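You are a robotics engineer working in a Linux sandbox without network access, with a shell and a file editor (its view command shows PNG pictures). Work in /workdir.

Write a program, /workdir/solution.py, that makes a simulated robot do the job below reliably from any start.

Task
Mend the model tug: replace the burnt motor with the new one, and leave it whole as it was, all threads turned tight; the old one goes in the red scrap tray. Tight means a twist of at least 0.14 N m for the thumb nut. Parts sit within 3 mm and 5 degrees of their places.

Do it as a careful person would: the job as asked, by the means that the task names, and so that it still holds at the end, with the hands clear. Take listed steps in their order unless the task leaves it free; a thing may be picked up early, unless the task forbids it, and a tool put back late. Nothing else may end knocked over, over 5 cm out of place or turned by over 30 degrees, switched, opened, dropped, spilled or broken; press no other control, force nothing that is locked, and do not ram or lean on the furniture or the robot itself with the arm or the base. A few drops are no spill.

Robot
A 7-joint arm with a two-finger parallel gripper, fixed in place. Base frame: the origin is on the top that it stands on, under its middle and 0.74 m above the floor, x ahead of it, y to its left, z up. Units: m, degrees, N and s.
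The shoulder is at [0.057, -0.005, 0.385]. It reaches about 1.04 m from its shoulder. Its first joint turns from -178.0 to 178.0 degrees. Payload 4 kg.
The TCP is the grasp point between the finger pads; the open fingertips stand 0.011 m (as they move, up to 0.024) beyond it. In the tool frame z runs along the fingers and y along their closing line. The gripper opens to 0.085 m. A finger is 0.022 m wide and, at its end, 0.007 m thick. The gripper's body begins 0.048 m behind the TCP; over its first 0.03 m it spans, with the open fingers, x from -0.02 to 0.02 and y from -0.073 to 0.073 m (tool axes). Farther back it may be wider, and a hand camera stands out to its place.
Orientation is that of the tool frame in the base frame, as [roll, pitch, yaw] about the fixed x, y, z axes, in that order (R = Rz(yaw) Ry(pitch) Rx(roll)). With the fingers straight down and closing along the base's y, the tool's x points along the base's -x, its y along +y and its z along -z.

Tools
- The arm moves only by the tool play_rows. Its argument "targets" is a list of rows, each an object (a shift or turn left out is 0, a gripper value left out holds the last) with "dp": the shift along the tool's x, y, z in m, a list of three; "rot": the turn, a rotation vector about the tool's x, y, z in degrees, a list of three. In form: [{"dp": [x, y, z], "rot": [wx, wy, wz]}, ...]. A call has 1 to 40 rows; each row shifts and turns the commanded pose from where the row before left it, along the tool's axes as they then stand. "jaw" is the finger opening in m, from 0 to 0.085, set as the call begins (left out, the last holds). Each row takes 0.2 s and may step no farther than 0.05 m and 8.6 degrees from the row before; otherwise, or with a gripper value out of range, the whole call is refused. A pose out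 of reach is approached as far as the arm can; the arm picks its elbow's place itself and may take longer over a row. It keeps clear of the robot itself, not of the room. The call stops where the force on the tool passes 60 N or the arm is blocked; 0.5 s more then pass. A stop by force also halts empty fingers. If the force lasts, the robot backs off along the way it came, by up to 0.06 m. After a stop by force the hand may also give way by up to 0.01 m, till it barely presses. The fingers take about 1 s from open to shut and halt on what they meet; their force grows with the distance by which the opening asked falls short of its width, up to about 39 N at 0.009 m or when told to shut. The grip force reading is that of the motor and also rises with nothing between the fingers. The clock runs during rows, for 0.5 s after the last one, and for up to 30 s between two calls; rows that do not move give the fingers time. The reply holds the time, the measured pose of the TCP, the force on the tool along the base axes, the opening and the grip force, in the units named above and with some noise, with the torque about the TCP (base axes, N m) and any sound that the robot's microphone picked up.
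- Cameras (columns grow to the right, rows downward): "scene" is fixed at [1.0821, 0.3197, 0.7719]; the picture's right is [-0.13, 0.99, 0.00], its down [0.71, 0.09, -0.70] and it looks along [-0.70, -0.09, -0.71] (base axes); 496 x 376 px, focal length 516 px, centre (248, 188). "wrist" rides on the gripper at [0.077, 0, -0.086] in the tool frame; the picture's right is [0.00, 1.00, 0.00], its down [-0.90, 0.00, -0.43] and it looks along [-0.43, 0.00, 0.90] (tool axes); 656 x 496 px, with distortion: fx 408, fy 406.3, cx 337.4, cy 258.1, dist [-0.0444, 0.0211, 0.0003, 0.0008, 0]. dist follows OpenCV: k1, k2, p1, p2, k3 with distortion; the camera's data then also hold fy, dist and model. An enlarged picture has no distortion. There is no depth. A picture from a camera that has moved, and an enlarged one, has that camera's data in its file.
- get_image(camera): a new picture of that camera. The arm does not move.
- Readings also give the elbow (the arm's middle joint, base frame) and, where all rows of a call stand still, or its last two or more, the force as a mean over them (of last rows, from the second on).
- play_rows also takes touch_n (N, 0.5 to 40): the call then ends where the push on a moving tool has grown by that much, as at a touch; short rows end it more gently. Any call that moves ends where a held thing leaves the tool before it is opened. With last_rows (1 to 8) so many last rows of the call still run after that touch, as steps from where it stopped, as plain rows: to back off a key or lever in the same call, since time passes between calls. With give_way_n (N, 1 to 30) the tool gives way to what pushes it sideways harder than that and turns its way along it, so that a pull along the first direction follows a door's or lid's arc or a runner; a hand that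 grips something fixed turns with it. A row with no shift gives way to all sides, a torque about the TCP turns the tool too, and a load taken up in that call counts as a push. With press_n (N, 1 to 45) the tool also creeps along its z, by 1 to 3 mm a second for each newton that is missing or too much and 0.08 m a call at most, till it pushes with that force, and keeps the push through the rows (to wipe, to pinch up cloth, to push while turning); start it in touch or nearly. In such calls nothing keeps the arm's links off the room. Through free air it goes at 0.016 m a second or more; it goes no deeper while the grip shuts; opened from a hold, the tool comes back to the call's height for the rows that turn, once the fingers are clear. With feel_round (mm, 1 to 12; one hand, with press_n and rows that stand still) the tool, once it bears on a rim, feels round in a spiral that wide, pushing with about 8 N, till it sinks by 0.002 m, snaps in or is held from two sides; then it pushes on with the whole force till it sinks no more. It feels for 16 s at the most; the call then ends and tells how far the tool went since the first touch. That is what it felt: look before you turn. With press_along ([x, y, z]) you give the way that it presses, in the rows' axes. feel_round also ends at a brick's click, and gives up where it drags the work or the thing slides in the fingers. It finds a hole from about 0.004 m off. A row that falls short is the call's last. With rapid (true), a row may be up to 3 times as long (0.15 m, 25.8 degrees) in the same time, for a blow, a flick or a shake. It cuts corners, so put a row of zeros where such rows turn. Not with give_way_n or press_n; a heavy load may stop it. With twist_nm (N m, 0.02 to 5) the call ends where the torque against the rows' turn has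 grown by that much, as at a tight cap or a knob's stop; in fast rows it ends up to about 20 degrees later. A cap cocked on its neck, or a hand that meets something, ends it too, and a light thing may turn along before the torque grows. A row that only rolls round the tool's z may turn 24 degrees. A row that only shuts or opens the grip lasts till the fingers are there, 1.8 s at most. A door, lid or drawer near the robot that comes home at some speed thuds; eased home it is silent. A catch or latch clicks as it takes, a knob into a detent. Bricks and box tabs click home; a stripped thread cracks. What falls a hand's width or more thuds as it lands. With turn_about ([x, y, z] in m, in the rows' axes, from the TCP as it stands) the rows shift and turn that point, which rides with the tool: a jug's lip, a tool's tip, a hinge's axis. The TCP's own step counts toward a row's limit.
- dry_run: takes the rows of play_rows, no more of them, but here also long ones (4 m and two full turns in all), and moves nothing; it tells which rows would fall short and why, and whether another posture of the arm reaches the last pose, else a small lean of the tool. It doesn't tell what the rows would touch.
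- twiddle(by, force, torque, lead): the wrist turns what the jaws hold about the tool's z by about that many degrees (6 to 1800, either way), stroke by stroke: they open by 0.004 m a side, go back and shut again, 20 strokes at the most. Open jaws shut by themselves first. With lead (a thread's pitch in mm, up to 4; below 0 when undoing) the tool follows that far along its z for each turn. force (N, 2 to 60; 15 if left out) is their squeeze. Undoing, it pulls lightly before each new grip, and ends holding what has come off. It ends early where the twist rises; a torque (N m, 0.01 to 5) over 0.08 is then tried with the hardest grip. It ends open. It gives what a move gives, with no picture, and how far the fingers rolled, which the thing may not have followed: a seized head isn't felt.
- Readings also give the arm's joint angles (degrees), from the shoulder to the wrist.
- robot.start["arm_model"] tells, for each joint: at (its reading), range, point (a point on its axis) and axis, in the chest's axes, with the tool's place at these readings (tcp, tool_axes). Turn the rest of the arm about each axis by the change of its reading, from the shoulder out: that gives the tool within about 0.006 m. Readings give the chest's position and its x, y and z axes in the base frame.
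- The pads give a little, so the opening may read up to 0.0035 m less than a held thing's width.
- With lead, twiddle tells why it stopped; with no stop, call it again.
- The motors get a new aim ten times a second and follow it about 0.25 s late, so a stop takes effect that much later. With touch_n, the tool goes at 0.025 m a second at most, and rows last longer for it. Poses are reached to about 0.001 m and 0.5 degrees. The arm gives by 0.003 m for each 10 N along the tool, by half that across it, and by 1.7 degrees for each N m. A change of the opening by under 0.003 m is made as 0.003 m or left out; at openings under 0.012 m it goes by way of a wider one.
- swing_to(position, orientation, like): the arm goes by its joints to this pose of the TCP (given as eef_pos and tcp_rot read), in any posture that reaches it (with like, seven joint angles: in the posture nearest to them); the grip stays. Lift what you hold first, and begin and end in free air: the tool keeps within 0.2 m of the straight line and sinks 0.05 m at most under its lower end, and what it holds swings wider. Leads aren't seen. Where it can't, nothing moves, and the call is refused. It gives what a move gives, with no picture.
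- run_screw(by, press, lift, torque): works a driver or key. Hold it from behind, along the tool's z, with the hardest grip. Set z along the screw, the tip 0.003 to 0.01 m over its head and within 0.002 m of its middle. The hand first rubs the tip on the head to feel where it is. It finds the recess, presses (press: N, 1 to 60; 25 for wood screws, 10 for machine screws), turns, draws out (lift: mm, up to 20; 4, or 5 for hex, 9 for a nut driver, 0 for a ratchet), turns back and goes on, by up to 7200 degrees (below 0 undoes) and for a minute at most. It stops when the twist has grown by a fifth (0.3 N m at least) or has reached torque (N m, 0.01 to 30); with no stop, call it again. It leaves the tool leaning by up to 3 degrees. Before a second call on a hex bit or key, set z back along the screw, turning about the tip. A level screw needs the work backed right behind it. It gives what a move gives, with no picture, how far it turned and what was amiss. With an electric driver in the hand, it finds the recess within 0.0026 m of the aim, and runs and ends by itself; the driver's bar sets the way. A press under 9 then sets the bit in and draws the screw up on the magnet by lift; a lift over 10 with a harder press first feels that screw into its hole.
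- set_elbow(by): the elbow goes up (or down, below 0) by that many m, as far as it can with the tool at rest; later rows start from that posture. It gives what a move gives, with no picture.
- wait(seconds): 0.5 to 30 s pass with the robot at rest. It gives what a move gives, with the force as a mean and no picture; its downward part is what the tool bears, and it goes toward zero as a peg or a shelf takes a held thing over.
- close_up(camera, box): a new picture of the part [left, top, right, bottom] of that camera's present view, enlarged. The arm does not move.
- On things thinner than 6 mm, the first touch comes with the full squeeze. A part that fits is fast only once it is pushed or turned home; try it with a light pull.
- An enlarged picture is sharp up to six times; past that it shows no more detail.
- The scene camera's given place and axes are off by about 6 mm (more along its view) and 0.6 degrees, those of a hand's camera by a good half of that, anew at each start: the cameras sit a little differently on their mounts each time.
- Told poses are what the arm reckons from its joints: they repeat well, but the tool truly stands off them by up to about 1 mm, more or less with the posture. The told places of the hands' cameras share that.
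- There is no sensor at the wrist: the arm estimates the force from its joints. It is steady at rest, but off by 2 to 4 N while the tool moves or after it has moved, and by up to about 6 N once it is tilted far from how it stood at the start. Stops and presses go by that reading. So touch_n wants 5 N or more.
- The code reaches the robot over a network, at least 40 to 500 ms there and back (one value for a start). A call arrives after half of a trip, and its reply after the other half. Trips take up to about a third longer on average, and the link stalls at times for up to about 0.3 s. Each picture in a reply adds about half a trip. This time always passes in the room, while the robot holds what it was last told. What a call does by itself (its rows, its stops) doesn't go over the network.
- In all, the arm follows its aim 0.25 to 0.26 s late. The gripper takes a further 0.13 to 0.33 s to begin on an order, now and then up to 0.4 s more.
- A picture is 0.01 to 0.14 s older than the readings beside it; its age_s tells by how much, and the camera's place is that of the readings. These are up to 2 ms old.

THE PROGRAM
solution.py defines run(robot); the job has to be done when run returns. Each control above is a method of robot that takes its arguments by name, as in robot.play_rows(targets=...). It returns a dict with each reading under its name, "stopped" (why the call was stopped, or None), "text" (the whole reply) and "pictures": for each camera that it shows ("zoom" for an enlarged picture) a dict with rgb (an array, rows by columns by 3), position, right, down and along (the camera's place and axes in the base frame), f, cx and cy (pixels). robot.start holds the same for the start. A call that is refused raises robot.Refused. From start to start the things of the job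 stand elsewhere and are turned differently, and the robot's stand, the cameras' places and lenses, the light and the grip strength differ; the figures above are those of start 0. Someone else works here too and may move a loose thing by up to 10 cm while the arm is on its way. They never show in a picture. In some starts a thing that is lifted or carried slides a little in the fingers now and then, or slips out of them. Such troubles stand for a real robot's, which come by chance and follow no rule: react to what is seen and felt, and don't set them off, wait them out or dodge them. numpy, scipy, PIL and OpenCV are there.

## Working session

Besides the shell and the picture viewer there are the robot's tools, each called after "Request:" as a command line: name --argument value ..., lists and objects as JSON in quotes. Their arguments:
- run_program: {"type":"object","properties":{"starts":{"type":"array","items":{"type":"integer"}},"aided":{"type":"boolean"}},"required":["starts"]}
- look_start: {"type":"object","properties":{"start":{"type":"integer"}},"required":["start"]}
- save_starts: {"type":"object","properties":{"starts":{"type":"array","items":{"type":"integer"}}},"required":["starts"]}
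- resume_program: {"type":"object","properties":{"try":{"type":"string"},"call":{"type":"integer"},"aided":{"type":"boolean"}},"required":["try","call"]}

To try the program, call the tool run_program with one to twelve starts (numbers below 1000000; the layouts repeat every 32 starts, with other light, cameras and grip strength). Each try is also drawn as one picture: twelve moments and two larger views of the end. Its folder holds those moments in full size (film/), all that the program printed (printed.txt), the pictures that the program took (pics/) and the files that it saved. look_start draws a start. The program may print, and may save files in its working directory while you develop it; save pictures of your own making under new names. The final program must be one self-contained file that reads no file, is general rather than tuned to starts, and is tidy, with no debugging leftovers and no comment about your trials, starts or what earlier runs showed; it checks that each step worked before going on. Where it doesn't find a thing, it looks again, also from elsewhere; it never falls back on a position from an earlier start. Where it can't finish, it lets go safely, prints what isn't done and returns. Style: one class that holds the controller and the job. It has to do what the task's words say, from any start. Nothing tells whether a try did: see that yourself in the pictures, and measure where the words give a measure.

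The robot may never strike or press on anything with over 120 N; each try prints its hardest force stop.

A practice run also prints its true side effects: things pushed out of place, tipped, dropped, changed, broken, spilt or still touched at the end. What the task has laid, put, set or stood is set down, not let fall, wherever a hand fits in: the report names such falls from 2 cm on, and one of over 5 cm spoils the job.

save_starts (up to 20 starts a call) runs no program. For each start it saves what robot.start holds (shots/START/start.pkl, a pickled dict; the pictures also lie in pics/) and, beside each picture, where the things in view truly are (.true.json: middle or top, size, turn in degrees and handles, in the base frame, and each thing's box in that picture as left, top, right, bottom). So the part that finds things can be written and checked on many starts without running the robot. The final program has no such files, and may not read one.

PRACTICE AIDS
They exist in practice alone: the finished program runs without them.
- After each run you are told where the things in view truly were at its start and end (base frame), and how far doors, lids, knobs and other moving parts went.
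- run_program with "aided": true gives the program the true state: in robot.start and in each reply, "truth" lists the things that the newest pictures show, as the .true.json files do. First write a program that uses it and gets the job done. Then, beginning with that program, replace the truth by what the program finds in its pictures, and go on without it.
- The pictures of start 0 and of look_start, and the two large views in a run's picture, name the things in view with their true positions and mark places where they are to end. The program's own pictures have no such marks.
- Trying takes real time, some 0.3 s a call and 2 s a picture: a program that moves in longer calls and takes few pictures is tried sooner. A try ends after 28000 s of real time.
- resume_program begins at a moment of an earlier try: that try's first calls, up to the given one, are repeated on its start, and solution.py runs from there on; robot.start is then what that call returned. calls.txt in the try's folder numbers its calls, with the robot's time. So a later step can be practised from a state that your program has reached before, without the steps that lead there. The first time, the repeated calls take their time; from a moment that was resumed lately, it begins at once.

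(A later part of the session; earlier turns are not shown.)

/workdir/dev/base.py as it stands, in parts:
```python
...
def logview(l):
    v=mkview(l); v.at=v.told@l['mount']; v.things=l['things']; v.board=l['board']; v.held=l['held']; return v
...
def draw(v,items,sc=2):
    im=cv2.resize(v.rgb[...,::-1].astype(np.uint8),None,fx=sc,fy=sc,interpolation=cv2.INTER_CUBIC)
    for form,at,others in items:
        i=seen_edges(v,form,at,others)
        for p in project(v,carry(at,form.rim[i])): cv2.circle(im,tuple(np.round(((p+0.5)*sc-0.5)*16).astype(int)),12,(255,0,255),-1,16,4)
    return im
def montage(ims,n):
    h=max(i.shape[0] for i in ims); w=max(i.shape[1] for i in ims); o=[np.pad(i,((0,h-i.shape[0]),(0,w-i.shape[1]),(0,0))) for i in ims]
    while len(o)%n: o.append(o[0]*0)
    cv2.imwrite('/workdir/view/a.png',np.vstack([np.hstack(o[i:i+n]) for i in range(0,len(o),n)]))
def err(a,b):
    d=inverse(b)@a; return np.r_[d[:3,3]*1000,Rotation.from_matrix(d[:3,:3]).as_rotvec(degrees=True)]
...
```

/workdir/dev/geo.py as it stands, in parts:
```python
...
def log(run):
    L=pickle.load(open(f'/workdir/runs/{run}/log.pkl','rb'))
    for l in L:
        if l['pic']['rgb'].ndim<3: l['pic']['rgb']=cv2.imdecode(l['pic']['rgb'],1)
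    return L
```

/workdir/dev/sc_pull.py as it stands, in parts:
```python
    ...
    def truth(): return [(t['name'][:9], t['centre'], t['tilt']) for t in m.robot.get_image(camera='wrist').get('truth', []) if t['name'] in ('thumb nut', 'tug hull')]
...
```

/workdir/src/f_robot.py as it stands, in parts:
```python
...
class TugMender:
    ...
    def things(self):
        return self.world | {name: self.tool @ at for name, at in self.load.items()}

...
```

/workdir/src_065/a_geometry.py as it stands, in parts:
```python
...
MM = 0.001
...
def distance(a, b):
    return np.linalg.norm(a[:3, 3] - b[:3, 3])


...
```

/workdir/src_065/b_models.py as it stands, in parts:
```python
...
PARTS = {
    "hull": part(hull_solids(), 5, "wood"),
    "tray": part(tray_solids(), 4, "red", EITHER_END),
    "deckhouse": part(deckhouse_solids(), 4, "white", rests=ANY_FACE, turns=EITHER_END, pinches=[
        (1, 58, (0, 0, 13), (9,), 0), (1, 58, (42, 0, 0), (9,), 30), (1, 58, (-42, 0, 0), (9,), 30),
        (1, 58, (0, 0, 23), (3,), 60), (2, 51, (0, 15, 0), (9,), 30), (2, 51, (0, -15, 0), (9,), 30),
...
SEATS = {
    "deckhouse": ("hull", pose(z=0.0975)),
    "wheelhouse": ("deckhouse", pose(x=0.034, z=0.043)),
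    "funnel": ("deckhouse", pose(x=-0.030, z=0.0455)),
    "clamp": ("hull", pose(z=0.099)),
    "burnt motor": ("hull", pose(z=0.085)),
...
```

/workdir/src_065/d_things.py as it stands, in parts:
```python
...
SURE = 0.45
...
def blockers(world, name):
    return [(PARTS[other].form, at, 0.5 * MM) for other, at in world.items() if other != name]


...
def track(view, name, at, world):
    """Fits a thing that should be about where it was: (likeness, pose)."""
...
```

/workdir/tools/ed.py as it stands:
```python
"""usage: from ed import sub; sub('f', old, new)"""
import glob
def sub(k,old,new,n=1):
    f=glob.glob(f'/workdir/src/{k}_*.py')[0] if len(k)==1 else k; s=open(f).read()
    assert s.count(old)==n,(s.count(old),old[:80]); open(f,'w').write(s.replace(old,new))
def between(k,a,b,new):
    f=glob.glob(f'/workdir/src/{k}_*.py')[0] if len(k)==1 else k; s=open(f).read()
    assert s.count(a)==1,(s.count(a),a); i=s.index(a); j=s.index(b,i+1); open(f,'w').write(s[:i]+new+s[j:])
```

```bash
cd /workdir && cat src/c_vision.py
```

```text
# ---------------------------------------------------------------- pictures

def mat_colour(rgb):
    """Log colour of the green mat, by which all tints are judged."""
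    logs = np.log(np.maximum(rgb[::4, ::4].reshape(-1, 3), 0) + 6)
    green = logs[(logs[:, 1] - logs[:, 0] > 0.18) & (logs[:, 1] > logs[:, 2]) & (logs[:, 1] > 3.8)]
    return np.median(green, 0) if len(green) > 0.03 * len(logs) else np.array([4.37, 4.67, 4.52])


def tint_likeness(view, colours):
    """How like each tint some colours are, from 0 to 1."""
    red, green, blue = np.moveaxis(np.log(colours + 6) - view.mat.astype(np.float32), -1, 0)
    return np.array([np.exp(-((red - green - r) ** 2 + (blue - green - b) ** 2) / (2 * wide ** 2))
                     * np.clip(0.5 + np.minimum(green - low, high - green) / 0.4, 0, 1)
                     for r, b, wide, low, high, _ in TINTS.values()])


def develop(picture, tool):
    """Turns a picture into a view: free of distortion, with the pose of its camera."""
    focal = np.array([picture["f"], picture.get("fy", picture["f"])])
    centre = np.array([picture["cx"], picture["cy"]]) - 0.5
    rgb = picture["rgb"].astype(np.float32)
    if "dist" in picture:
        matrix = np.array([[focal[0], 0, centre[0]], [0, focal[1], centre[1]], [0, 0, 1]])
        maps = cv2.initUndistortRectifyMap(matrix, np.array(picture["dist"], float), None, matrix,
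                                           rgb.shape[1::-1], cv2.CV_32FC1)
        rgb = cv2.remap(rgb, *maps, cv2.INTER_CUBIC, borderMode=cv2.BORDER_REPLICATE)
    told = np.eye(4)
    told[:3, :3] = Rotation.from_matrix(
        np.array([picture["right"], picture["down"], picture["along"]]).T).as_matrix()
    told[:3, 3] = picture["position"]
    return SimpleNamespace(rgb=cv2.GaussianBlur(np.clip(rgb, 0, 255), (0, 0), 0.7), focal=focal,
                           centre=centre, told=told, at=told, tool=tool, screens=[], mat=mat_colour(rgb), maps=None)


def project(view, points):
    local = carry(inverse(view.at), points)
    return local[..., :2] / np.maximum(local[..., 2:], 1e-3) * view.focal + view.centre


def in_frame(view, pixels, border):
    size = np.array(view.rgb.shape[1::-1])
    return ((pixels >= border) & (pixels < size - border)).all(-1)


def unblocked(view, points, shapes, border=4):
    """Tells which points are in the picture with none of some placed, swollen shapes in front of them."""
    free = in_frame(view, project(view, points), border)
    for placed in shapes + view.screens:
        if free.any():
            free[free] = ~hidden(points[free], view.at[:3, 3], *placed)
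    return free


def facing_edges(view, form, at):
    """Indices of the rim points of a shape that lie on an outline or a crease."""
    rays = unit(carry(inverse(at), view.at[:3, 3]) - form.rim)
    left, right = (rays * form.left).sum(1), (rays * form.right).sum(1)
    creased = form.sharp & (np.minimum(left, right) > 0.15)
    return np.flatnonzero(((left * right < 0) | creased) & (abs((rays * form.along).sum(1)) < 0.95))


def seen_edges(view, form, at, others):
    index = facing_edges(view, form, at)
    return index[unblocked(view, carry(at, form.rim[index]), [(form, at, -0.05 * MM)] + others)]


def expected_edges(view, form, at, index):
    """Pixels of some rim points, the normals there and the change of colour along these."""
    points = carry(at, form.rim[index])
    pixels = project(view, points)
    normals = unit(project(view, points + MM * form.along[index] @ at[:3, :3].T) - pixels)[:, ::-1] * [1, -1]
    rays = carry(inverse(at), view.at[:3, 3]) - form.rim[index]
    left, right = form.left[index], form.right[index]
    sees_left, sees_right = ((rays * face).sum(1, keepdims=True) > 0 for face in (left, right))
    both = sees_left & sees_right
    inward = np.where(both, left - right, -left - right) @ at[:3, :3].T
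    key = form.left_key[index] * sees_left + form.right_key[index] * sees_right * np.where(both, -1, 1)
    side = ((project(view, points + MM * inward) - pixels) * normals).sum(1, keepdims=True)
    return pixels, normals, unit(key) * np.sign(side)


def match_edges(view, pixels, normals, keys, reach):
    """Looks across each expected edge for the real one: its offset in pixels and its strength."""
    steps = np.arange(-reach - 2, reach + 3)
    lines = pixels[:, None] + steps[:, None] * normals[:, None]
    sideways = normals[:, None, ::-1] * [1, -1]
    colours = sum(cv2.remap(view.rgb, (lines + k * sideways).astype(np.float32), None,
                            cv2.INTER_LINEAR, borderMode=cv2.BORDER_REPLICATE) for k in (-1.5, 0, 1.5)) / 3
    change = (colours[:, 2:] - colours[:, :-2]) / 2
    slope = np.linalg.norm(change, axis=2)
    before, here, after = slope[:, :-2], slope[:, 1:-1], slope[:, 2:]
    agrees = np.clip(1 + 4 * (unit(change[:, 1:-1]) * keys[:, None]).sum(2), 0.05, 1)
    strength = here ** 2 / (here ** 2 + 16) * agrees * (here >= np.maximum(before, after))
    worth = strength * here / (here + 6) * np.exp(-0.5 * (steps[2:-2] / reach) ** 2)
    chosen = np.arange(len(pixels)), worth.argmax(1)
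    before, here, after = before[chosen], here[chosen], after[chosen]
    fine = 0.5 * (before - after) / np.minimum(before - 2 * here + after, -1e-6)
    return steps[2:-2][chosen[1]] + np.clip(fine, -0.5, 0.5), strength[chosen]


def edge_equations(view, form, at, index, reach):
    """Misfit of a shape's edges (px), its weights, the points and the misfit's gradients there."""
    points = carry(at, form.rim[index])
    pixels, normals, keys = expected_edges(view, form, at, index)
    offset, strength = match_edges(view, pixels, normals, keys, reach)
    local = carry(inverse(view.at), points)
    across = normals * view.focal / local[:, 2:]
    gradient = np.c_[across, -(across * local[:, :2]).sum(1) / local[:, 2]] @ view.at[:3, :3].T
    weight = form.weight[index] * strength / (1 + (offset / (0.5 * reach)) ** 2) ** 2
    return offset, weight, points, gradient


def levers(points, gradient, frame):
    """How the misfits change with small shifts and turns along a frame's axes."""
    return np.c_[gradient @ frame[:3, :3], np.cross(points - frame[:3, 3], gradient) @ frame[:3, :3]]


def fit(views, form, at, others, slack, reaches, axes=np.eye(4)):
    """Moves a shape till its edges lie on those in the views.

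    slack tells how far it may be off along and about the axes (mm, degrees);
    reaches are the distances in pixels within which edges are sought, round by round.
    """
    firmness = 1 / (np.r_[np.multiply(slack[:3], MM), np.radians(slack[3:])] + 1e-7) ** 2
    moved = np.zeros(6)
    for reach in reaches:
        shown = [(view, seen_edges(view, form, at, others)) for view in views]
        for _ in range(3):
            frame = axes.copy()
            frame[:3, 3] = at[:3, 3]
            matrix, pull = np.diag(firmness), -firmness * moved
            for view, index in shown:
                if len(index):
                    offset, weight, points, gradient = edge_equations(view, form, at, index, reach)
                    lever = levers(points, gradient, frame)
                    matrix += (lever.T * weight) @ lever
                    pull += (lever.T * weight) @ offset
            step = np.linalg.solve(matrix, pull)
            moved += step
            at = frame @ nudge(step) @ inverse(frame) @ at
    return at


def seen_skin(view, form, at, others):
    rays = unit(carry(inverse(at), view.at[:3, 3]) - form.skin)
    index = np.flatnonzero((rays * form.outward).sum(1) > 0.25)
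    return index[unblocked(view, carry(at, form.skin[index]), [(form, at, -0.05 * MM)] + others)]


def likeness(view, form, at, others):
    """How well a shape at a pose explains a view (0 to 1), and what share of it is in sight."""
    edges = seen_edges(view, form, at, others)
    skin = seen_skin(view, form, at, others)
    if len(edges) < 12 or len(skin) < 3:
        return 0.0, 0.0
    offset, strength = match_edges(view, *expected_edges(view, form, at, edges), 3)
    grain = max(1.0, 0.3 * MM * view.focal[0] / distance(view.at, at))
    outline = np.average(strength * np.exp(-0.5 * (offset / grain) ** 2), weights=form.weight[edges])
    u, v = np.round(project(view, carry(at, form.skin[skin]))).astype(int).T
    tints = form.tints[skin]
    marks = tint_likeness(view, view.rgb[v, u])[tints, np.arange(len(skin))]
    kinds, counts = np.unique(tints, return_counts=True)
    colour = np.exp(np.average([np.log(marks[tints == kind].mean() + 0.02) for kind in kinds],
                               weights=np.minimum(counts, 8)))
    share = form.weight[edges].sum() / form.weight[facing_edges(view, form, at)].sum()
    return outline ** 0.65 * colour ** 0.35, share


def search_maps(view):
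    """Blurred maps of the tints and of edges in eight directions."""
    if view.maps is None:
        dx, dy = (cv2.Sobel(view.rgb, cv2.CV_32F, *order) / 8 for order in ((1, 0), (0, 1)))
        xx, xy, yy = (dx * dx).sum(2), (dx * dy).sum(2), (dy * dy).sum(2)
        angle, strength = np.arctan2(2 * xy, xx - yy), (xx + yy) / (xx + yy + 40)
        edges = [cv2.dilate(strength * np.clip(np.cos(angle - k * np.pi / 4), 0, 1) ** 2, np.ones((3, 3)))
                 for k in range(8)]
        view.maps = np.array([cv2.GaussianBlur(layer.astype(np.float32), (0, 0), 1.2)
                              for layer in [*tint_likeness(view, view.rgb), *edges]])
    return view.maps


def sweep(view, form, at, others, radius, stride=2.5):
    """Slides a shape over the level, by up to radius, to where it suits a view best: (worth, pose)."""
    edges = seen_edges(view, form, at, others)
    skin = seen_skin(view, form, at, others)
    if len(edges) < 12 or len(skin) < 3:
        return 0.0, at
    edges, skin = edges[::1 + len(edges) // 150], skin[::1 + len(skin) // 200]
    pixels, normals, _ = expected_edges(view, form, at, edges)
    directions = np.round(np.arctan2(normals[:, 1], normals[:, 0]) / (np.pi / 8)).astype(int) % 8
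    pixels = np.r_[pixels, project(view, carry(at, form.skin[skin]))]
    layers = np.r_[len(TINTS) + directions, form.tints[skin]]
    weights = np.r_[form.weight[edges] / form.weight[edges].sum(), np.full(len(skin), 0.6 / len(skin))]
    line = np.arange(-radius, radius, stride * distance(view.at, at) / view.focal[0])
    shifts = np.array([(x, y, 0) for x in line for y in line if x * x + y * y <= radius ** 2])
    slides = project(view, at[:3, 3] + shifts) - project(view, at[:3, 3])
    maps = search_maps(view)
    u, v = (np.clip(np.round(pixels[:, k] + slides[:, k, None]).astype(int), 0, maps.shape[2 - k] - 1)
            for k in (0, 1))
    worth = maps[layers, v, u] @ weights
    return worth.max(), shifted(at, shifts[worth.argmax()])


def on_level(view, pixel, height):
    ray = view.at[:3, :3] @ np.r_[(np.array(pixel) - view.centre) / view.focal, 1]
    return view.at[:3, 3] + ray * (height - view.at[2, 3]) / min(ray[2], -0.05)


def patches(view, tint, size, count, allowed=1.0):
    """The pixels at the hearts of the clearest patches of a tint, about size pixels across."""
    layer = search_maps(view)[list(TINTS).index(tint)]
    strength = (cv2.GaussianBlur(layer * allowed, (0, 0), max(1, size / 5))
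                - 0.6 * cv2.GaussianBlur(layer * allowed, (0, 0), min(size, 40)))
    found = []
    while len(found) < count and strength.max() > 0.04:
        found.append(cv2.minMaxLoc(strength)[3])
        cv2.circle(strength, found[-1], int(size) + 1, 0, -1)
    return found


def cover(view, shapes):
    """Mask of the pixels that some placed shapes take up."""
    mask = np.zeros(view.rgb.shape[:2], np.uint8)
    for form, at, _ in shapes:
        for corners in form.corners:
            pixels = np.clip(project(view, carry(at, corners)), -1e4, 1e4).astype(np.int32)
            cv2.fillConvexPoly(mask, cv2.convexHull(pixels), 1)
    return cv2.dilate(mask, np.ones((5, 5), np.uint8)) > 0


def find_tug(view, *hints):
    """The whole tug in a view from afar, where some poses hint at it or anywhere: (likeness, pose)."""
    form = whole_tug(8, box(-200, 200, -110, 110, 0, 10, "mat", seen=False))
    size = 0.03 * view.focal[0] / view.at[2, 3]
    guesses = []
    for pixel in patches(view, "wood", size, 4) + patches(view, "brass", size / 2, 2):
        x, y, _ = on_level(view, pixel, DECK_TOP)
        guesses += [sweep(view, form, pose(x, y, yaw=yaw), [], 0.12, 5) for yaw in range(0, 360, 12)]
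    found = []
    for _, at in [sweep(view, form, hint, [], 0.04) for hint in hints] + ranked(guesses)[:6]:
        at = best(sweep(view, form, turned(at, yaw), [], 0.015) for yaw in range(-8, 9, 2))[1]
        at = fit([view], form, at, [], (8, 8, 8, 0.5, 0.5, 3), (6, 5, 4, 3, 2))
        found.append((likeness(view, form, at, [])[0], pose(*at[:2, 3], yaw=bearing(at[:3, 0]))))
    return best(found)


def calibrate(views, at):
    """Finds how the hand camera sits on its mount, from views of the whole tug from several sides.

    Returns the camera's correction, the tug's pose and the misfit that is left (px).
    """
    def unpack(x):
        return nudge(x[:6] * [MM, MM, MM, 0.002, 0.002, 0.002]), at @ pose(x[6] * MM, x[7] * MM, yaw=x[8])

    def misfit(x):
        mount, placed = unpack(x)
        parts = [x[:6] * 0.5]
        for view, points, pixels, normals in sightings:
            view.at = view.told @ mount
            parts.append(((project(view, carry(placed, points)) - pixels) * normals).sum(1))
        return np.concatenate(parts)

    form, guess = whole_tug(4), np.zeros(9)
    for heights, radius in (((-7, -2.5, 2.5, 7), 0.014), ((-2, 0, 2), 0.005)):
        sightings = []
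        for view in views:
            starts = [sweep(view, form, raised(unpack(guess)[1], z * MM), [], radius)[1] for z in heights]
            fits = [fit([view], form, start, [], (5, 5, 5, 0.5, 0.5, 2), (8, 6, 4, 3, 2, 2)) for start in starts]
            seen = max(fits, key=lambda seen: likeness(view, form, seen, [])[0])
            index = seen_edges(view, form, seen, [])
            sightings.append((view, form.rim[index], *expected_edges(view, form, seen, index)[:2]))
        guess = least_squares(misfit, guess).x
    return *unpack(guess), np.sqrt(np.mean(misfit(guess) ** 2))
```

```bash
cd /workdir && cat > /tmp/t4.py <<'EOF'
import sys; sys.argv=sys.argv[:1]
exec(open('/workdir/dev/base.py').read())
L=geo.log('066_start17'); ims=[]
for k in (25,26,27,30):
    v=logview(L[k]); w=dict(v.things); H=v.board
    ims.append(draw(v,[(PARTS['hull'].form,H,blockers(w,'hull'))],1))
montage(ims,2)
EOF
python /tmp/t4.py; for r in runs/066_*; do echo -n "$r "; grep "track #[0-9]* hull" $r/detail.txt | sed 's/.*-> \[\([0-9.]*\).*/\1/' | sort -n | awk '{a[NR]=$1} END{print NR,a[1],a[2],a[3],a[int(NR/10)+1],a[int(NR/2)]}'; done
```

```text
runs/066_start11 61 0.5364 0.5797 0.5803 0.591 0.7095
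runs/066_start17 68 0.376 0.3814 0.39 0.6352 0.7284
runs/066_start2 65 0.5972 0.6148 0.6405 0.6707 0.7456
runs/066_start22 67 0.5739 0.5891 0.5941 0.6095 0.6817
runs/066_start27 63 0.6019 0.61 0.6201 0.6441 0.7267
runs/066_start30 60 0.6458 0.6769 0.6846 0.6908 0.7482
runs/066_start31 64 0.6117 0.6119 0.624 0.6879 0.7565
runs/066_start5 61 0.575 0.5969 0.6084 0.6673 0.7405
```

View /workdir/view/a.png

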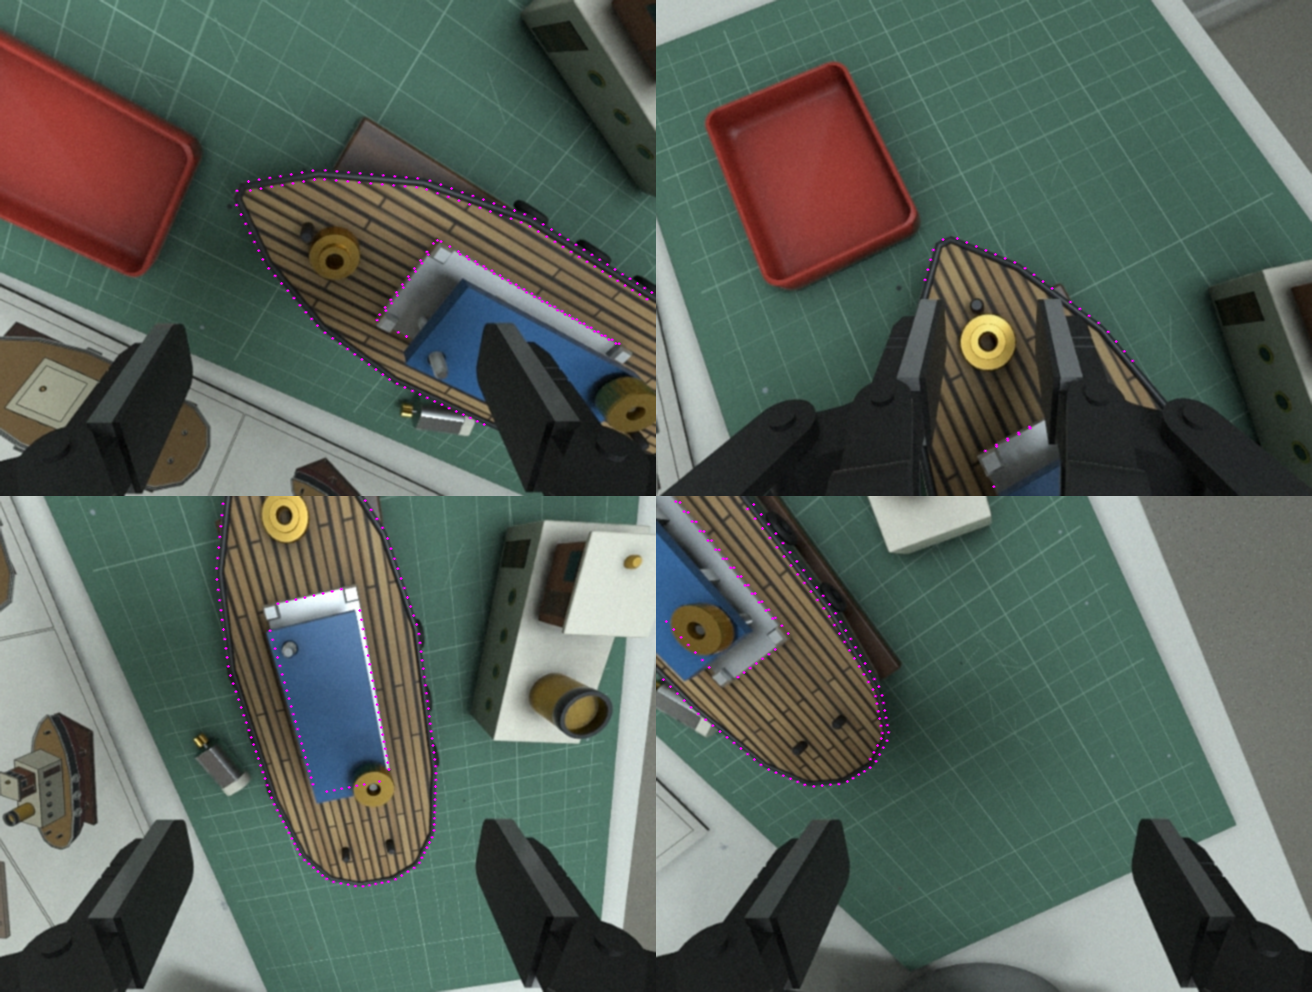

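```bash
cd /workdir && PYTHONPATH=tools python - <<'EOF'
from ed import sub, between
sub('f', """        \"\"\"Measures anew a thing that should be about where it was.\"\"\"
        score, at = track(view, name, self.world[name], self.things())
        if score < SURE:
""", """        \"\"\"Measures anew a thing that should be about where it was; a glimpse will do for an unmoved hull or tray.\"\"\"
        score, at = track(view, name, self.world[name], self.things())
        unmoved = not PARTS[name].pinches and distance(at, self.world[name]) < 1.5 * MM
        if score < SURE - 0.15 * unmoved:
""")
EOF
grep -n -B3 -A4 "STOP" runs/066_*/detail.txt | cut -c1-240; echo; grep -n "DROP\|!!\| bring \| locate \| drag " runs/066_start22/detail.txt | cut -c1-170
```

```text
runs/066_start27/detail.txt-363-1145.4 take_up fore nut -> None  
runs/066_start27/detail.txt-364-1147.6 lift [0. 0. 0.] 0.003 14 -> False  
runs/066_start27/detail.txt-365-1147.6 pick fore nut grip w21 c0 -> None  
runs/066_start27/detail.txt:366:1150.0 STOP stopped in row 3: the held thing left the tool; the commanded pose is now the measured one
runs/066_start27/detail.txt-367-1153.7 travel (38.5 11.9 154.2|179.9 -0.0 -14.7) !! InterruptedError('the fore nut slipped out of the fingers')
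runs/066_start27/detail.txt-368-1153.7 put fore nut hull (-495.4 108.9 116.0|0.0 0.0 -150.7) !! InterruptedError('the fore nut slipped out of the fingers')
runs/066_start27/detail.txt-369-1160.8 travel (39.0 12.2 280.0|180.0 0.0 122.0) 0.085 -> None j3 -26 j5 18 j6 69 j7 118 pred 131 
runs/066_start27/detail.txt-370-1160.8 track #96 deckhouse (2.4 -140.4 35.6|-0.0 -0.0 -14.9)  -> [0.672 (1.7 -141.7 35.6|-0.0 -0.0 -15.0)]  
--
runs/066_start30/detail.txt-140- 510.6 lift [0. 0. 0.] 0.003 14 -> False  
runs/066_start30/detail.txt-141- 510.6 pick aft nut grip w21 c23 -> None  
runs/066_start30/detail.txt-142- 512.8 SHORT row 1
runs/066_start30/detail.txt:143: 515.0 STOP stopped in row 8: the held thing left the tool; the commanded pose is now the measured one
runs/066_start30/detail.txt-144- 518.8 travel (-171.9 -156.9 51.8|-174.0 -57.1 9.8) !! InterruptedError('the aft nut slipped out of the fingers')
runs/066_start30/detail.txt-145- 518.8 put aft nut None (-150.0 -150.0 17.1|0.0 0.0 -60.0) !! InterruptedError('the aft nut slipped out of the fingers')
runs/066_start30/detail.txt-146- 526.0 swing (-38.1 8.3 400.0|180.0 0.0 -12.2) [32.77 20 0 100] -> True  
runs/066_start30/detail.txt-147- 530.5 travel (-152.2 -153.0 236.6|180.0 0.0 -38.8) 0.085 -> None j3 10 j5 -6 j6 46 j7 6 pred 0 

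18:  80.3 locate tray -> None  cpu9
25: 118.1 locate new motor -> None  cpu29
35: 152.2 DROP deckhouse (0.3 -0.2 111.9|1.8 -0.5 0.1)
36: 161.8 travel (-0.3 -139.3 84.9|178.2 0.6 -14.8) !! InterruptedError('the deckhouse slipped out of the fingers')
37: 161.8 put deckhouse None (0.0 -140.0 35.6|0.0 0.0 -15.0) !! InterruptedError('the deckhouse slipped out of the fingers')
144:1089.3 locate deckhouse -> None  cpu794
162:1152.6 bring deckhouse aside -> None  cpu797
163:1152.6 bring wheelhouse seat -> None  
164:1152.6 bring funnel seat -> None  
188:1286.3 DROP fore nut (53.4 8.6 134.2|-0.1 0.2 -34.6)
189:1294.4 travel (86.9 -0.4 126.8|179.9 0.3 88.8) !! InterruptedError('the fore nut slipped out of the fingers')
190:1294.4 put fore nut hull (-425.1 40.3 79.0|0.0 0.0 -119.6) !! InterruptedError('the fore nut slipped out of the fingers')
201:1319.0 locate fore nut -> None  cpu14
206:1335.0 pick fore nut grip w21 c24 !! InterruptedError('the fore nut has moved')
207:1335.0 bring fore nut aside -> None  cpu20
231:1462.4 DROP aft nut (-47.3 -13.6 134.1|-0.0 -0.1 -12.1)
232:1470.8 travel (-84.4 -3.2 127.1|-179.7 -0.3 140.3) !! InterruptedError('the aft nut slipped out of the fingers')
233:1470.8 put aft nut hull (-597.1 39.1 79.0|0.0 0.0 -74.6) !! InterruptedError('the aft nut slipped out of the fingers')
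243:1496.0 locate aft nut -> None  cpu13
244:1496.0 bring aft nut aside -> None  cpu17
260:1533.5 bring clamp aside -> None  cpu2
278:1566.6 bring burnt motor tray -> None  cpu3
315:1638.4 put new motor hull (-511.1 39.7 85.0|0.0 0.0 0.4) !! InterruptedError('the new motor stops 2 mm short of its place')
342:1686.1 bring new motor seat -> None  cpu9
362:1724.4 bring clamp seat -> None  cpu3
367:1728.4 pick fore nut grip w21 c9 !! InterruptedError('the fore nut has moved')
416:1837.1 bring fore nut seat -> None  cpu8
452:1981.4 bring aft nut seat -> None  cpu2
533:2303.4 bring deckhouse seat -> None  cpu4
534:2303.4 bring wheelhouse seat -> None  
535:2303.4 bring funnel seat -> None  
```

View /workdir/runs/066_start22/film.png

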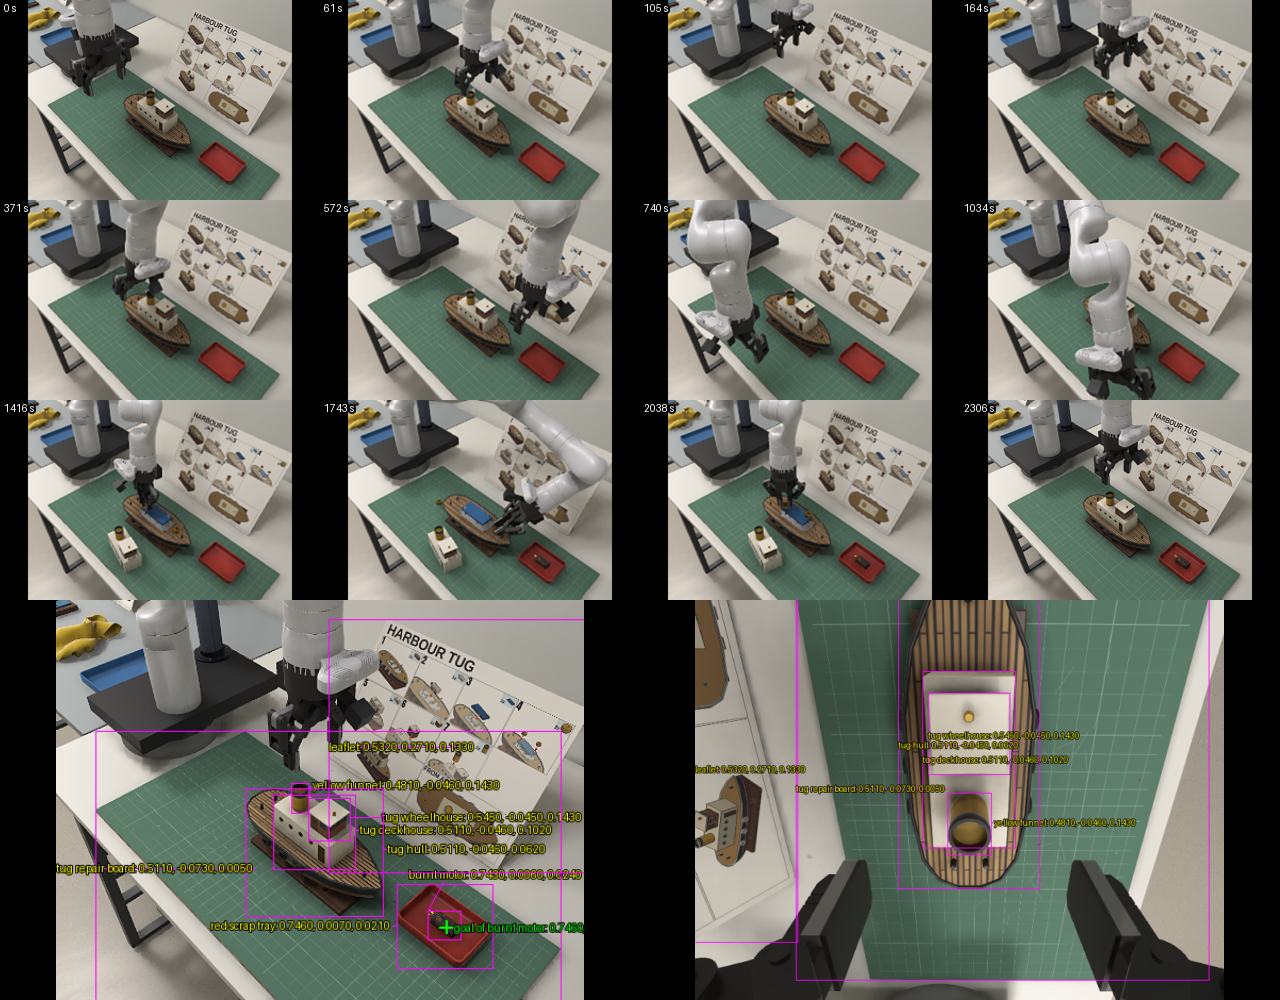

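```bash
cd /workdir && sed -n '35,75p;132,162p' runs/066_start22/detail.txt | cut -c1-250; cat > /tmp/t5.py <<'EOF'
import sys; sys.argv=sys.argv[:1]
exec(open('/workdir/dev/base.py').read())
L=geo.log('066_start22'); ims=[]
import re
ks=[int(k) for k in re.findall(r'seek \[#(\d+)\] deckhouse',open('/workdir/runs/066_start22/detail.txt').read())]; k0=ks[0]; print(ks)
for k in range(k0,k0+4):
    v=logview(L[k]); w=dict(v.things); H=v.board; d=v.truth['deckhouse']; print(k,err(d,H),err(v.truth['hull'],H) if 'hull' in v.truth else '',err(w['hull'],H))
    ims.append(draw(v,[(PARTS['deckhouse'].form,w['hull']@SEATS['deckhouse'][1],blockers(w,'deckhouse'))],1))
montage(ims,2)
EOF
python /tmp/t5.py
```

```text
 152.2 DROP deckhouse (0.3 -0.2 111.9|1.8 -0.5 0.1)
 161.8 travel (-0.3 -139.3 84.9|178.2 0.6 -14.8) !! InterruptedError('the deckhouse slipped out of the fingers')
 161.8 put deckhouse None (0.0 -140.0 35.6|0.0 0.0 -15.0) !! InterruptedError('the deckhouse slipped out of the fingers')
 165.3 travel (0.4 -0.1 280.0|180.0 0.0 -5.1) 0.085 -> None j3 -18 j5 10 j6 58 j7 -8 pred 0 
 165.3 track #13 new motor (-157.7 107.9 19.9|0.0 -0.0 61.5)  -> [0.7893 (-158.2 109.3 19.9|0.0 -0.0 61.2)]  
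 165.3 seek [#13] deckhouse  [. (0.0 0.0 0.0|0.0 0.0 0.0)] -> [[0.6025 (3.5 1.2 109.5|-180.0 -0.0 0.0)] [0.5613 (31.0 -0.1 138.0|90.0 -0.0 -0.0)] [0.5085 (46.2 1.4 101.0|90.0 -0.0 -1.3)]]  cpu22
 193.2 travel (0.1 -0.1 238.4|180.0 0.0 44.9) 0.085 -> None j3 -28 j5 19 j6 52 j7 33 pred 50 
 198.1 travel (0.1 -0.1 238.4|180.0 0.0 -55.1) 0.085 -> None j3 -2 j5 1 j6 50 j7 -50 pred -50 
 198.1 seek [#14 #15] deckhouse  [. (0.1 -0.1 100.6|0.0 -0.0 0.1)] -> [[0.406 (-6.3 12.1 132.0|-90.0 0.0 -179.9)] [0.4049 (-17.5 4.3 104.0|-90.0 -0.0 179.8)] [0.3814 (-186.2 178.7 35.6|0.0 -0.0 180.0)]]  cpu30
 198.1 seek [#15 #14] deckhouse  [. (0.1 -0.1 100.6|0.0 -0.0 0.1)] -> [[0.3437 (-2.2 -14.9 132.0|90.0 -0.0 -180.0)] [0.01665 (105.5 365.5 73.4|2.3 90.0 0.0)] [0.00654 (107.1 361.6 73.4|-88.6 90.0 0.0)]]  cpu20
 232.8 travel (34.1 -56.8 217.0|180.0 10.0 -11.3) 0.085 -> None j3 -13 j5 9 j6 67 j7 -7 pred 0 
 232.8 track #16 new motor (-157.7 107.9 19.9|0.0 -0.0 61.5)  -> [0.5964 (-146.4 109.0 19.9|0.0 -0.0 71.6)]  
 232.8 seek [#16] deckhouse  [. (0.0 0.0 0.0|0.0 0.0 0.0)] -> [[0.3771 (-326.9 175.1 39.0|90.0 -0.0 -179.8)] [0.3395 (57.2 178.8 35.6|0.0 0.0 0.0)] [0.3322 (12.8 190.7 35.6|0.0 0.0 -1.7)]]  cpu33
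 265.8 travel (50.0 -50.0 220.0|180.0 0.0 -10.2) 0.085 -> None j3 -14 j5 10 j6 54 j7 -8 pred 0 
 265.8 track #17 new motor (-146.4 109.0 19.9|0.0 -0.0 71.6)  -> [0.4533 (-151.1 99.0 19.9|0.0 -0.0 60.1)]  
 265.8 seek [#17] deckhouse  [. (0.0 0.0 0.0|0.0 0.0 0.0)] -> [[0.4864 (12.9 -12.6 132.0|90.0 0.0 -180.0)] [0.3936 (4.9 -18.3 166.4|-91.5 -90.0 0.0)] [0.1816 (59.8 178.3 39.0|-90.0 -0.0 -2.7)]]  cpu33
 300.6 travel (12.9 -12.6 269.8|180.0 0.0 43.5) 0.085 -> None j3 -28 j5 17 j6 58 j7 35 pred 50 
 305.6 travel (12.9 -12.6 269.8|180.0 -0.0 -56.5) 0.085 -> None j3 -2 j5 1 j6 57 j7 -51 pred -50 
 305.6 seek [#18 #19] deckhouse  [. (12.9 -12.6 132.0|90.0 0.0 -180.0)] -> [[0.4168 (17.1 5.0 124.0|90.0 -0.0 -0.2)] [0.0255 (-442.6 -144.5 35.6|-0.0 0.0 0.5)] [0.01877 (-404.5 -149.2 39.0|90.0 0.0 -89.9)]]  cpu21
 305.6 seek [#19 #18] deckhouse  [. (12.9 -12.6 132.0|90.0 0.0 -180.0)] -> [[0.06183 (-116.5 -261.7 73.4|47.0 90.0 0.0)] [0.05071 (-117.2 -261.9 73.4|132.6 -90.0 0.0)] [0.02912 (-88.7 -263.1 73.4|120.4 90.0 0.0)]]  cpu22
 340.4 travel (-16.1 -57.6 217.0|180.0 10.0 -12.7) 0.085 -> None j3 -13 j5 9 j6 61 j7 -8 pred -0 
 340.4 track #20 new motor (-146.4 109.0 19.9|0.0 -0.0 71.6)  -> [0.2864 (-159.4 111.3 19.9|0.0 -0.0 59.6)]  
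 340.4 seek [#20] deckhouse  [. (0.0 0.0 0.0|0.0 0.0 0.0)] -> [[0.4054 (-42.1 180.0 39.0|90.0 -0.0 178.4)] [0.3977 (-41.4 180.0 39.0|-90.0 0.0 -1.7)] [0.3378 (-40.1 175.1 44.5|-180.0 -0.0 178.5)]]  cpu40
 376.9 travel (-42.1 180.0 176.8|-180.0 0.0 68.9) 0.085 -> None j3 -32 j5 29 j6 43 j7 24 pred 50 
 383.4 travel (-42.1 180.0 176.8|180.0 0.0 -31.1) 0.085 -> None j3 -6 j5 5 j6 38 j7 -54 pred -50 
 383.4 seek [#21 #22] deckhouse  [. (-42.1 180.0 39.0|90.0 -0.0 178.4)] -> [[0.2598 (72.9 195.4 39.0|90.0 -0.0 -1.1)] [0.2388 (112.3 194.7 39.0|-90.0 0.0 177.1)] [0.2337 (57.1 203.8 39.0|-90.0 -0.0 -0.0)]]  cpu12
 383.4 seek [#22 #21] deckhouse  [. (-42.1 180.0 39.0|90.0 -0.0 178.4)] -> [[0.2426 (-212.7 357.5 35.6|-0.0 -0.0 178.3)] [0.2174 (34.5 177.8 39.0|-90.0 0.0 -0.0)] [0.1773 (40.7 177.0 39.0|90.0 0.0 -0.3)]]  cpu10
 416.2 travel (100.0 50.0 220.0|180.0 0.0 1.0) 0.085 -> None j3 -15 j5 12 j6 59 j7 -8 pred 0 
 416.2 track #23 new motor (-146.4 109.0 19.9|0.0 -0.0 71.6)  -> [0.7627 (-158.9 110.0 19.9|0.0 -0.0 61.3)]  
 416.2 seek [#23] deckhouse  [. (0.0 0.0 0.0|0.0 0.0 0.0)] -> [[0.3975 (-65.5 4.6 100.6|-0.0 0.0 -3.3)] [0.3686 (0.4 15.0 101.0|90.0 -0.0 -179.7)] [0.3617 (-62.3 -17.3 97.6|0.0 0.0 110.6)]]  cpu20
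 441.1 travel (-100.0 -50.0 220.0|180.0 0.0 -14.4) 0.085 -> None j3 -12 j5 7 j6 40 j7 -7 pred 0 
 441.1 track #24 new motor (-158.9 110.0 19.9|0.0 -0.0 61.3)  -> [0.7349 (-157.1 109.1 19.9|0.0 -0.0 62.0)]  
 441.1 seek [#24] deckhouse  [. (0.0 0.0 0.0|0.0 0.0 0.0)] -> [[0.1412 (-341.6 173.6 39.0|90.0 -0.0 -177.9)] [0.1284 (-343.3 173.7 39.0|-90.0 0.0 2.0)] [0 (55.8 21.7 97.6|-0.0 -0.0 89.9)]]  cpu27
 472.1 travel (-100.0 50.0 220.0|180.0 0.0 31.6) 0.085 -> None j3 -24 j5 15 j6 40 j7 15 pred 30 
 472.1 track #25 new motor (-158.9 110.0 19.9|0.0 -0.0 61.3)  -> [0.7334 (-157.5 108.4 19.9|0.0 -0.0 61.6)]  
 472.1 seek [#25] deckhouse  [. (0.0 0.0 0.0|0.0 0.0 0.0)] -> [[0.2578 (-405.2 -111.8 39.0|90.0 -0.0 -90.0)] [0.2559 (-285.8 -239.1 35.6|0.0 0.0 179.9)] [0.2018 (-286.5 -235.6 39.0|90.0 -0.0 0.0)]]  cpu30
 505.5 travel (150.0 0.0 220.0|180.0 0.0 -3.8) 0.085 -> None j3 -12 j5 10 j6 66 j7 -6 pred 0 
 505.5 track #26 new motor (-157.5 108.4 19.9|0.0 -0.0 61.6)  -> [0.6674 (-159.3 110.7 19.9|0.0 -0.0 60.4)]  
 505.5 seek [#26] deckhouse  [. (0.0 0.0 0.0|0.0 0.0 0.0)] -> [[0.1399 (-33.4 8.2 165.9|102.0 -79.9 154.3)] [0.1336 (-29.1 274.4 39.0|90.0 -0.0 128.8)] [0.08896 (-53.5 2.9 138.4|-20.0 -90.0 0.0)]]  cpu18
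 529.7 travel (-191.3 5.5 256.4|180.0 -10.0 -7.6) 0.085 -> None j3 -16 j5 1 j6 29 j7 -1 pred 0 
 529.7 track #27 new motor (-159.3 110.7 19.9|0.0 -0.0 60.4)  -> [0.7698 (-157.0 108.1 19.9|0.0 -0.0 62.2)]  
1003.2 seek [#53 #54] deckhouse  [. (290.7 -232.9 39.0|-90.0 -0.0 -180.0)] -> [[0.2249 (384.7 -291.8 39.0|-90.0 -0.0 -90.1)] [0.2187 (298.6 -244.9 39.0|-90.0 -0.0 179.4)] [0.2021 (287.3 -259.8 39.0|90.0 0.0 -0.1)]]  cpu10
1003.2 seek [#54 #53] deckhouse  [. (290.7 -232.9 39.0|-90.0 -0.0 -180.0)] -> [[0.2626 (416.5 -215.2 39.0|-90.0 -0.0 1.6)] [0.2585 (416.7 -215.1 39.0|90.0 0.0 -178.3)] [0.2265 (267.1 -275.4 44.5|180.0 0.0 179.9)]]  cpu12
1043.2 travel (0.4 -0.1 280.0|180.0 0.0 124.9) 0.085 -> None j3 -37 j5 21 j6 60 j7 111 pred 131 
1043.2 seek [#55] deckhouse  [. (0.0 0.0 0.0|0.0 0.0 0.0)] -> [[0.5436 (-6.5 7.8 130.9|-88.9 -3.0 179.7)] [0.1901 (410.3 -16.0 35.6|-0.0 -0.0 90.2)] [0.1025 (407.0 -26.5 73.4|0.0 90.0 0.0)]]  cpu26
1080.8 travel (0.3 1.0 238.4|-180.0 0.0 -155.0) 0.085 -> None j3 31 j5 -20 j6 53 j7 -131 pred -149 
1089.3 travel (0.3 1.0 238.4|180.0 0.0 75.0) 0.085 -> None j3 -30 j5 20 j6 52 j7 62 pred 80 
1089.3 seek [#56 #57] deckhouse  [. (0.3 1.0 100.6|-0.0 -0.0 -0.3)] -> [[0.3749 (-7.8 -4.3 132.0|-90.0 0.0 -179.7)] [0.3706 (-7.9 -3.7 132.0|90.0 0.0 -179.7)] [0.08474 (411.0 23.7 35.6|0.0 -0.0 -90.3)]]  cpu29
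1089.3 seek [#57 #56] deckhouse  [. (0.3 1.0 100.6|-0.0 -0.0 -0.3)] -> [[0.2208 (211.2 -235.0 39.0|90.0 0.0 -0.0)] [0.1358 (176.4 -238.4 73.4|0.0 90.0 0.0)] [0.03554 (191.1 -239.9 73.4|-158.9 -90.0 0.0)]]  cpu45
1089.3 track #56 tray (234.4 52.3 0.0|-0.0 -0.0 -180.0)  -> [0.6408 (238.2 50.0 0.0|-0.0 -0.0 -179.7)]  
1089.3 track #57 new motor (-155.9 106.2 19.9|0.0 -0.0 60.4)  -> [0.7424 (-157.2 108.9 19.9|-0.0 -0.0 61.4)]  
1089.3 track #56 wheelhouse (35.2 0.7 143.6|-0.0 0.0 -0.1)  -> [0.7248 (32.5 0.1 143.6|-0.0 0.0 -0.4)]  
1089.3 track #57 funnel (-28.8 0.8 146.1|-0.0 0.0 -0.1)  -> [0.7792 (-29.9 0.0 142.2|-0.4 0.1 -0.1)]  
1089.3 locate deckhouse -> None  cpu794
1089.3 plan deckhouse aside -> [grip w58 c0 None (0.0 -140.0 35.6|0.0 0.0 -15.0)]  
1124.5 travel (1.2 0.8 200.4|180.0 0.0 -0.1) 0.074 -> None j3 -8 j5 7 j6 45 j7 -1 pred 5 
1124.5 track #58 hull (0.9 2.1 -0.0|-0.0 -0.0 0.5)  -> [0.6541 (1.4 -0.0 -0.0|-0.0 -0.0 0.0)]  
1124.5 track #58 deckhouse (1.7 -1.3 100.6|-0.0 0.0 -0.6)  -> [0.9242 (-0.1 0.3 97.6|-0.0 -0.0 0.1)]  
1132.7 lower (-0.1 0.3 121.2|180.0 -0.0 0.1) [10 10] -> -6.767e-05 [-1.4, -2.2, 1.4] 
1137.8 track #59 deckhouse (-0.1 0.3 97.6|-0.0 -0.0 0.1)  -> [0.5868 (-0.0 0.1 97.3|2.0 -0.7 0.2)]  
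1137.8 take_up deckhouse -> None  
1140.3 lift [0. 0. 0.] 0.003 14 -> False  
1140.3 pick deckhouse grip w58 c0 -> None  
1145.0 travel (0.4 -139.3 85.0|177.6 0.7 -15.5) -> None j3 -2 j5 7 j6 33 j7 -1 pred 5 
1145.0 lower (0.4 -139.3 85.0|177.6 0.7 -15.5) [8 8] -> 0.0009749 [-2.0, 1.0, 0.6] 
1145.0 track_held #60 deckhouse (-0.3 -140.6 61.6|-0.4 -0.3 -14.9)  -> [0.6767 (-0.2 -140.5 61.6|-0.4 -0.3 -14.9)]  
1149.4 lower (0.3 -139.4 60.0|177.6 0.7 -15.5) [7 7] 0.004 -> 0.001169 [-2.3, 1.2, 1.5] 
1152.6 track #61 deckhouse (-0.0 -140.0 35.6|0.0 0.0 -15.0)  -> [0.9174 (0.1 -139.6 35.6|-0.0 0.0 -14.8)]  
1152.6 track #61 wheelhouse (30.1 -148.2 78.6|0.0 -0.0 -15.2)  -> [0.8073 (32.9 -148.7 78.6|-0.0 -0.0 -14.8)]  
1152.6 track #61 funnel (-30.2 -132.4 77.2|-0.4 0.1 -14.8)  -> [0.8294 (-29.2 -132.1 80.7|0.0 0.0 -14.8)]  
1152.6 put deckhouse None (0.0 -140.0 35.6|0.0 0.0 -15.0) -> None  
1152.6 bring deckhouse aside -> None  cpu797
[13, 16, 17, 20, 23, 24, 25, 26, 27, 28, 29, 30, 31, 32, 35, 38, 39, 40, 41, 44, 47, 48, 49, 52, 55]
13 [-0.77  0.27 97.5   0.    0.    0.4 ] [-0.77  0.27  0.    0.    0.    0.4 ] [ 0.89  2.09 -0.   -0.   -0.    0.49]
14 [-0.77  0.27 97.5   0.    0.    0.4 ] [-0.77  0.27  0.    0.    0.    0.4 ] [ 0.89  2.09 -0.   -0.   -0.    0.49]
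15 [-0.77  0.27 97.5   0.    0.    0.4 ] [-0.77  0.27  0.    0.    0.    0.4 ] [ 0.89  2.09 -0.   -0.   -0.    0.49]
16 [-0.77  0.27 97.5   0.    0.    0.4 ] [-0.77  0.27  0.    0.    0.    0.4 ] [ 0.89  2.09 -0.   -0.   -0.    0.49]
```

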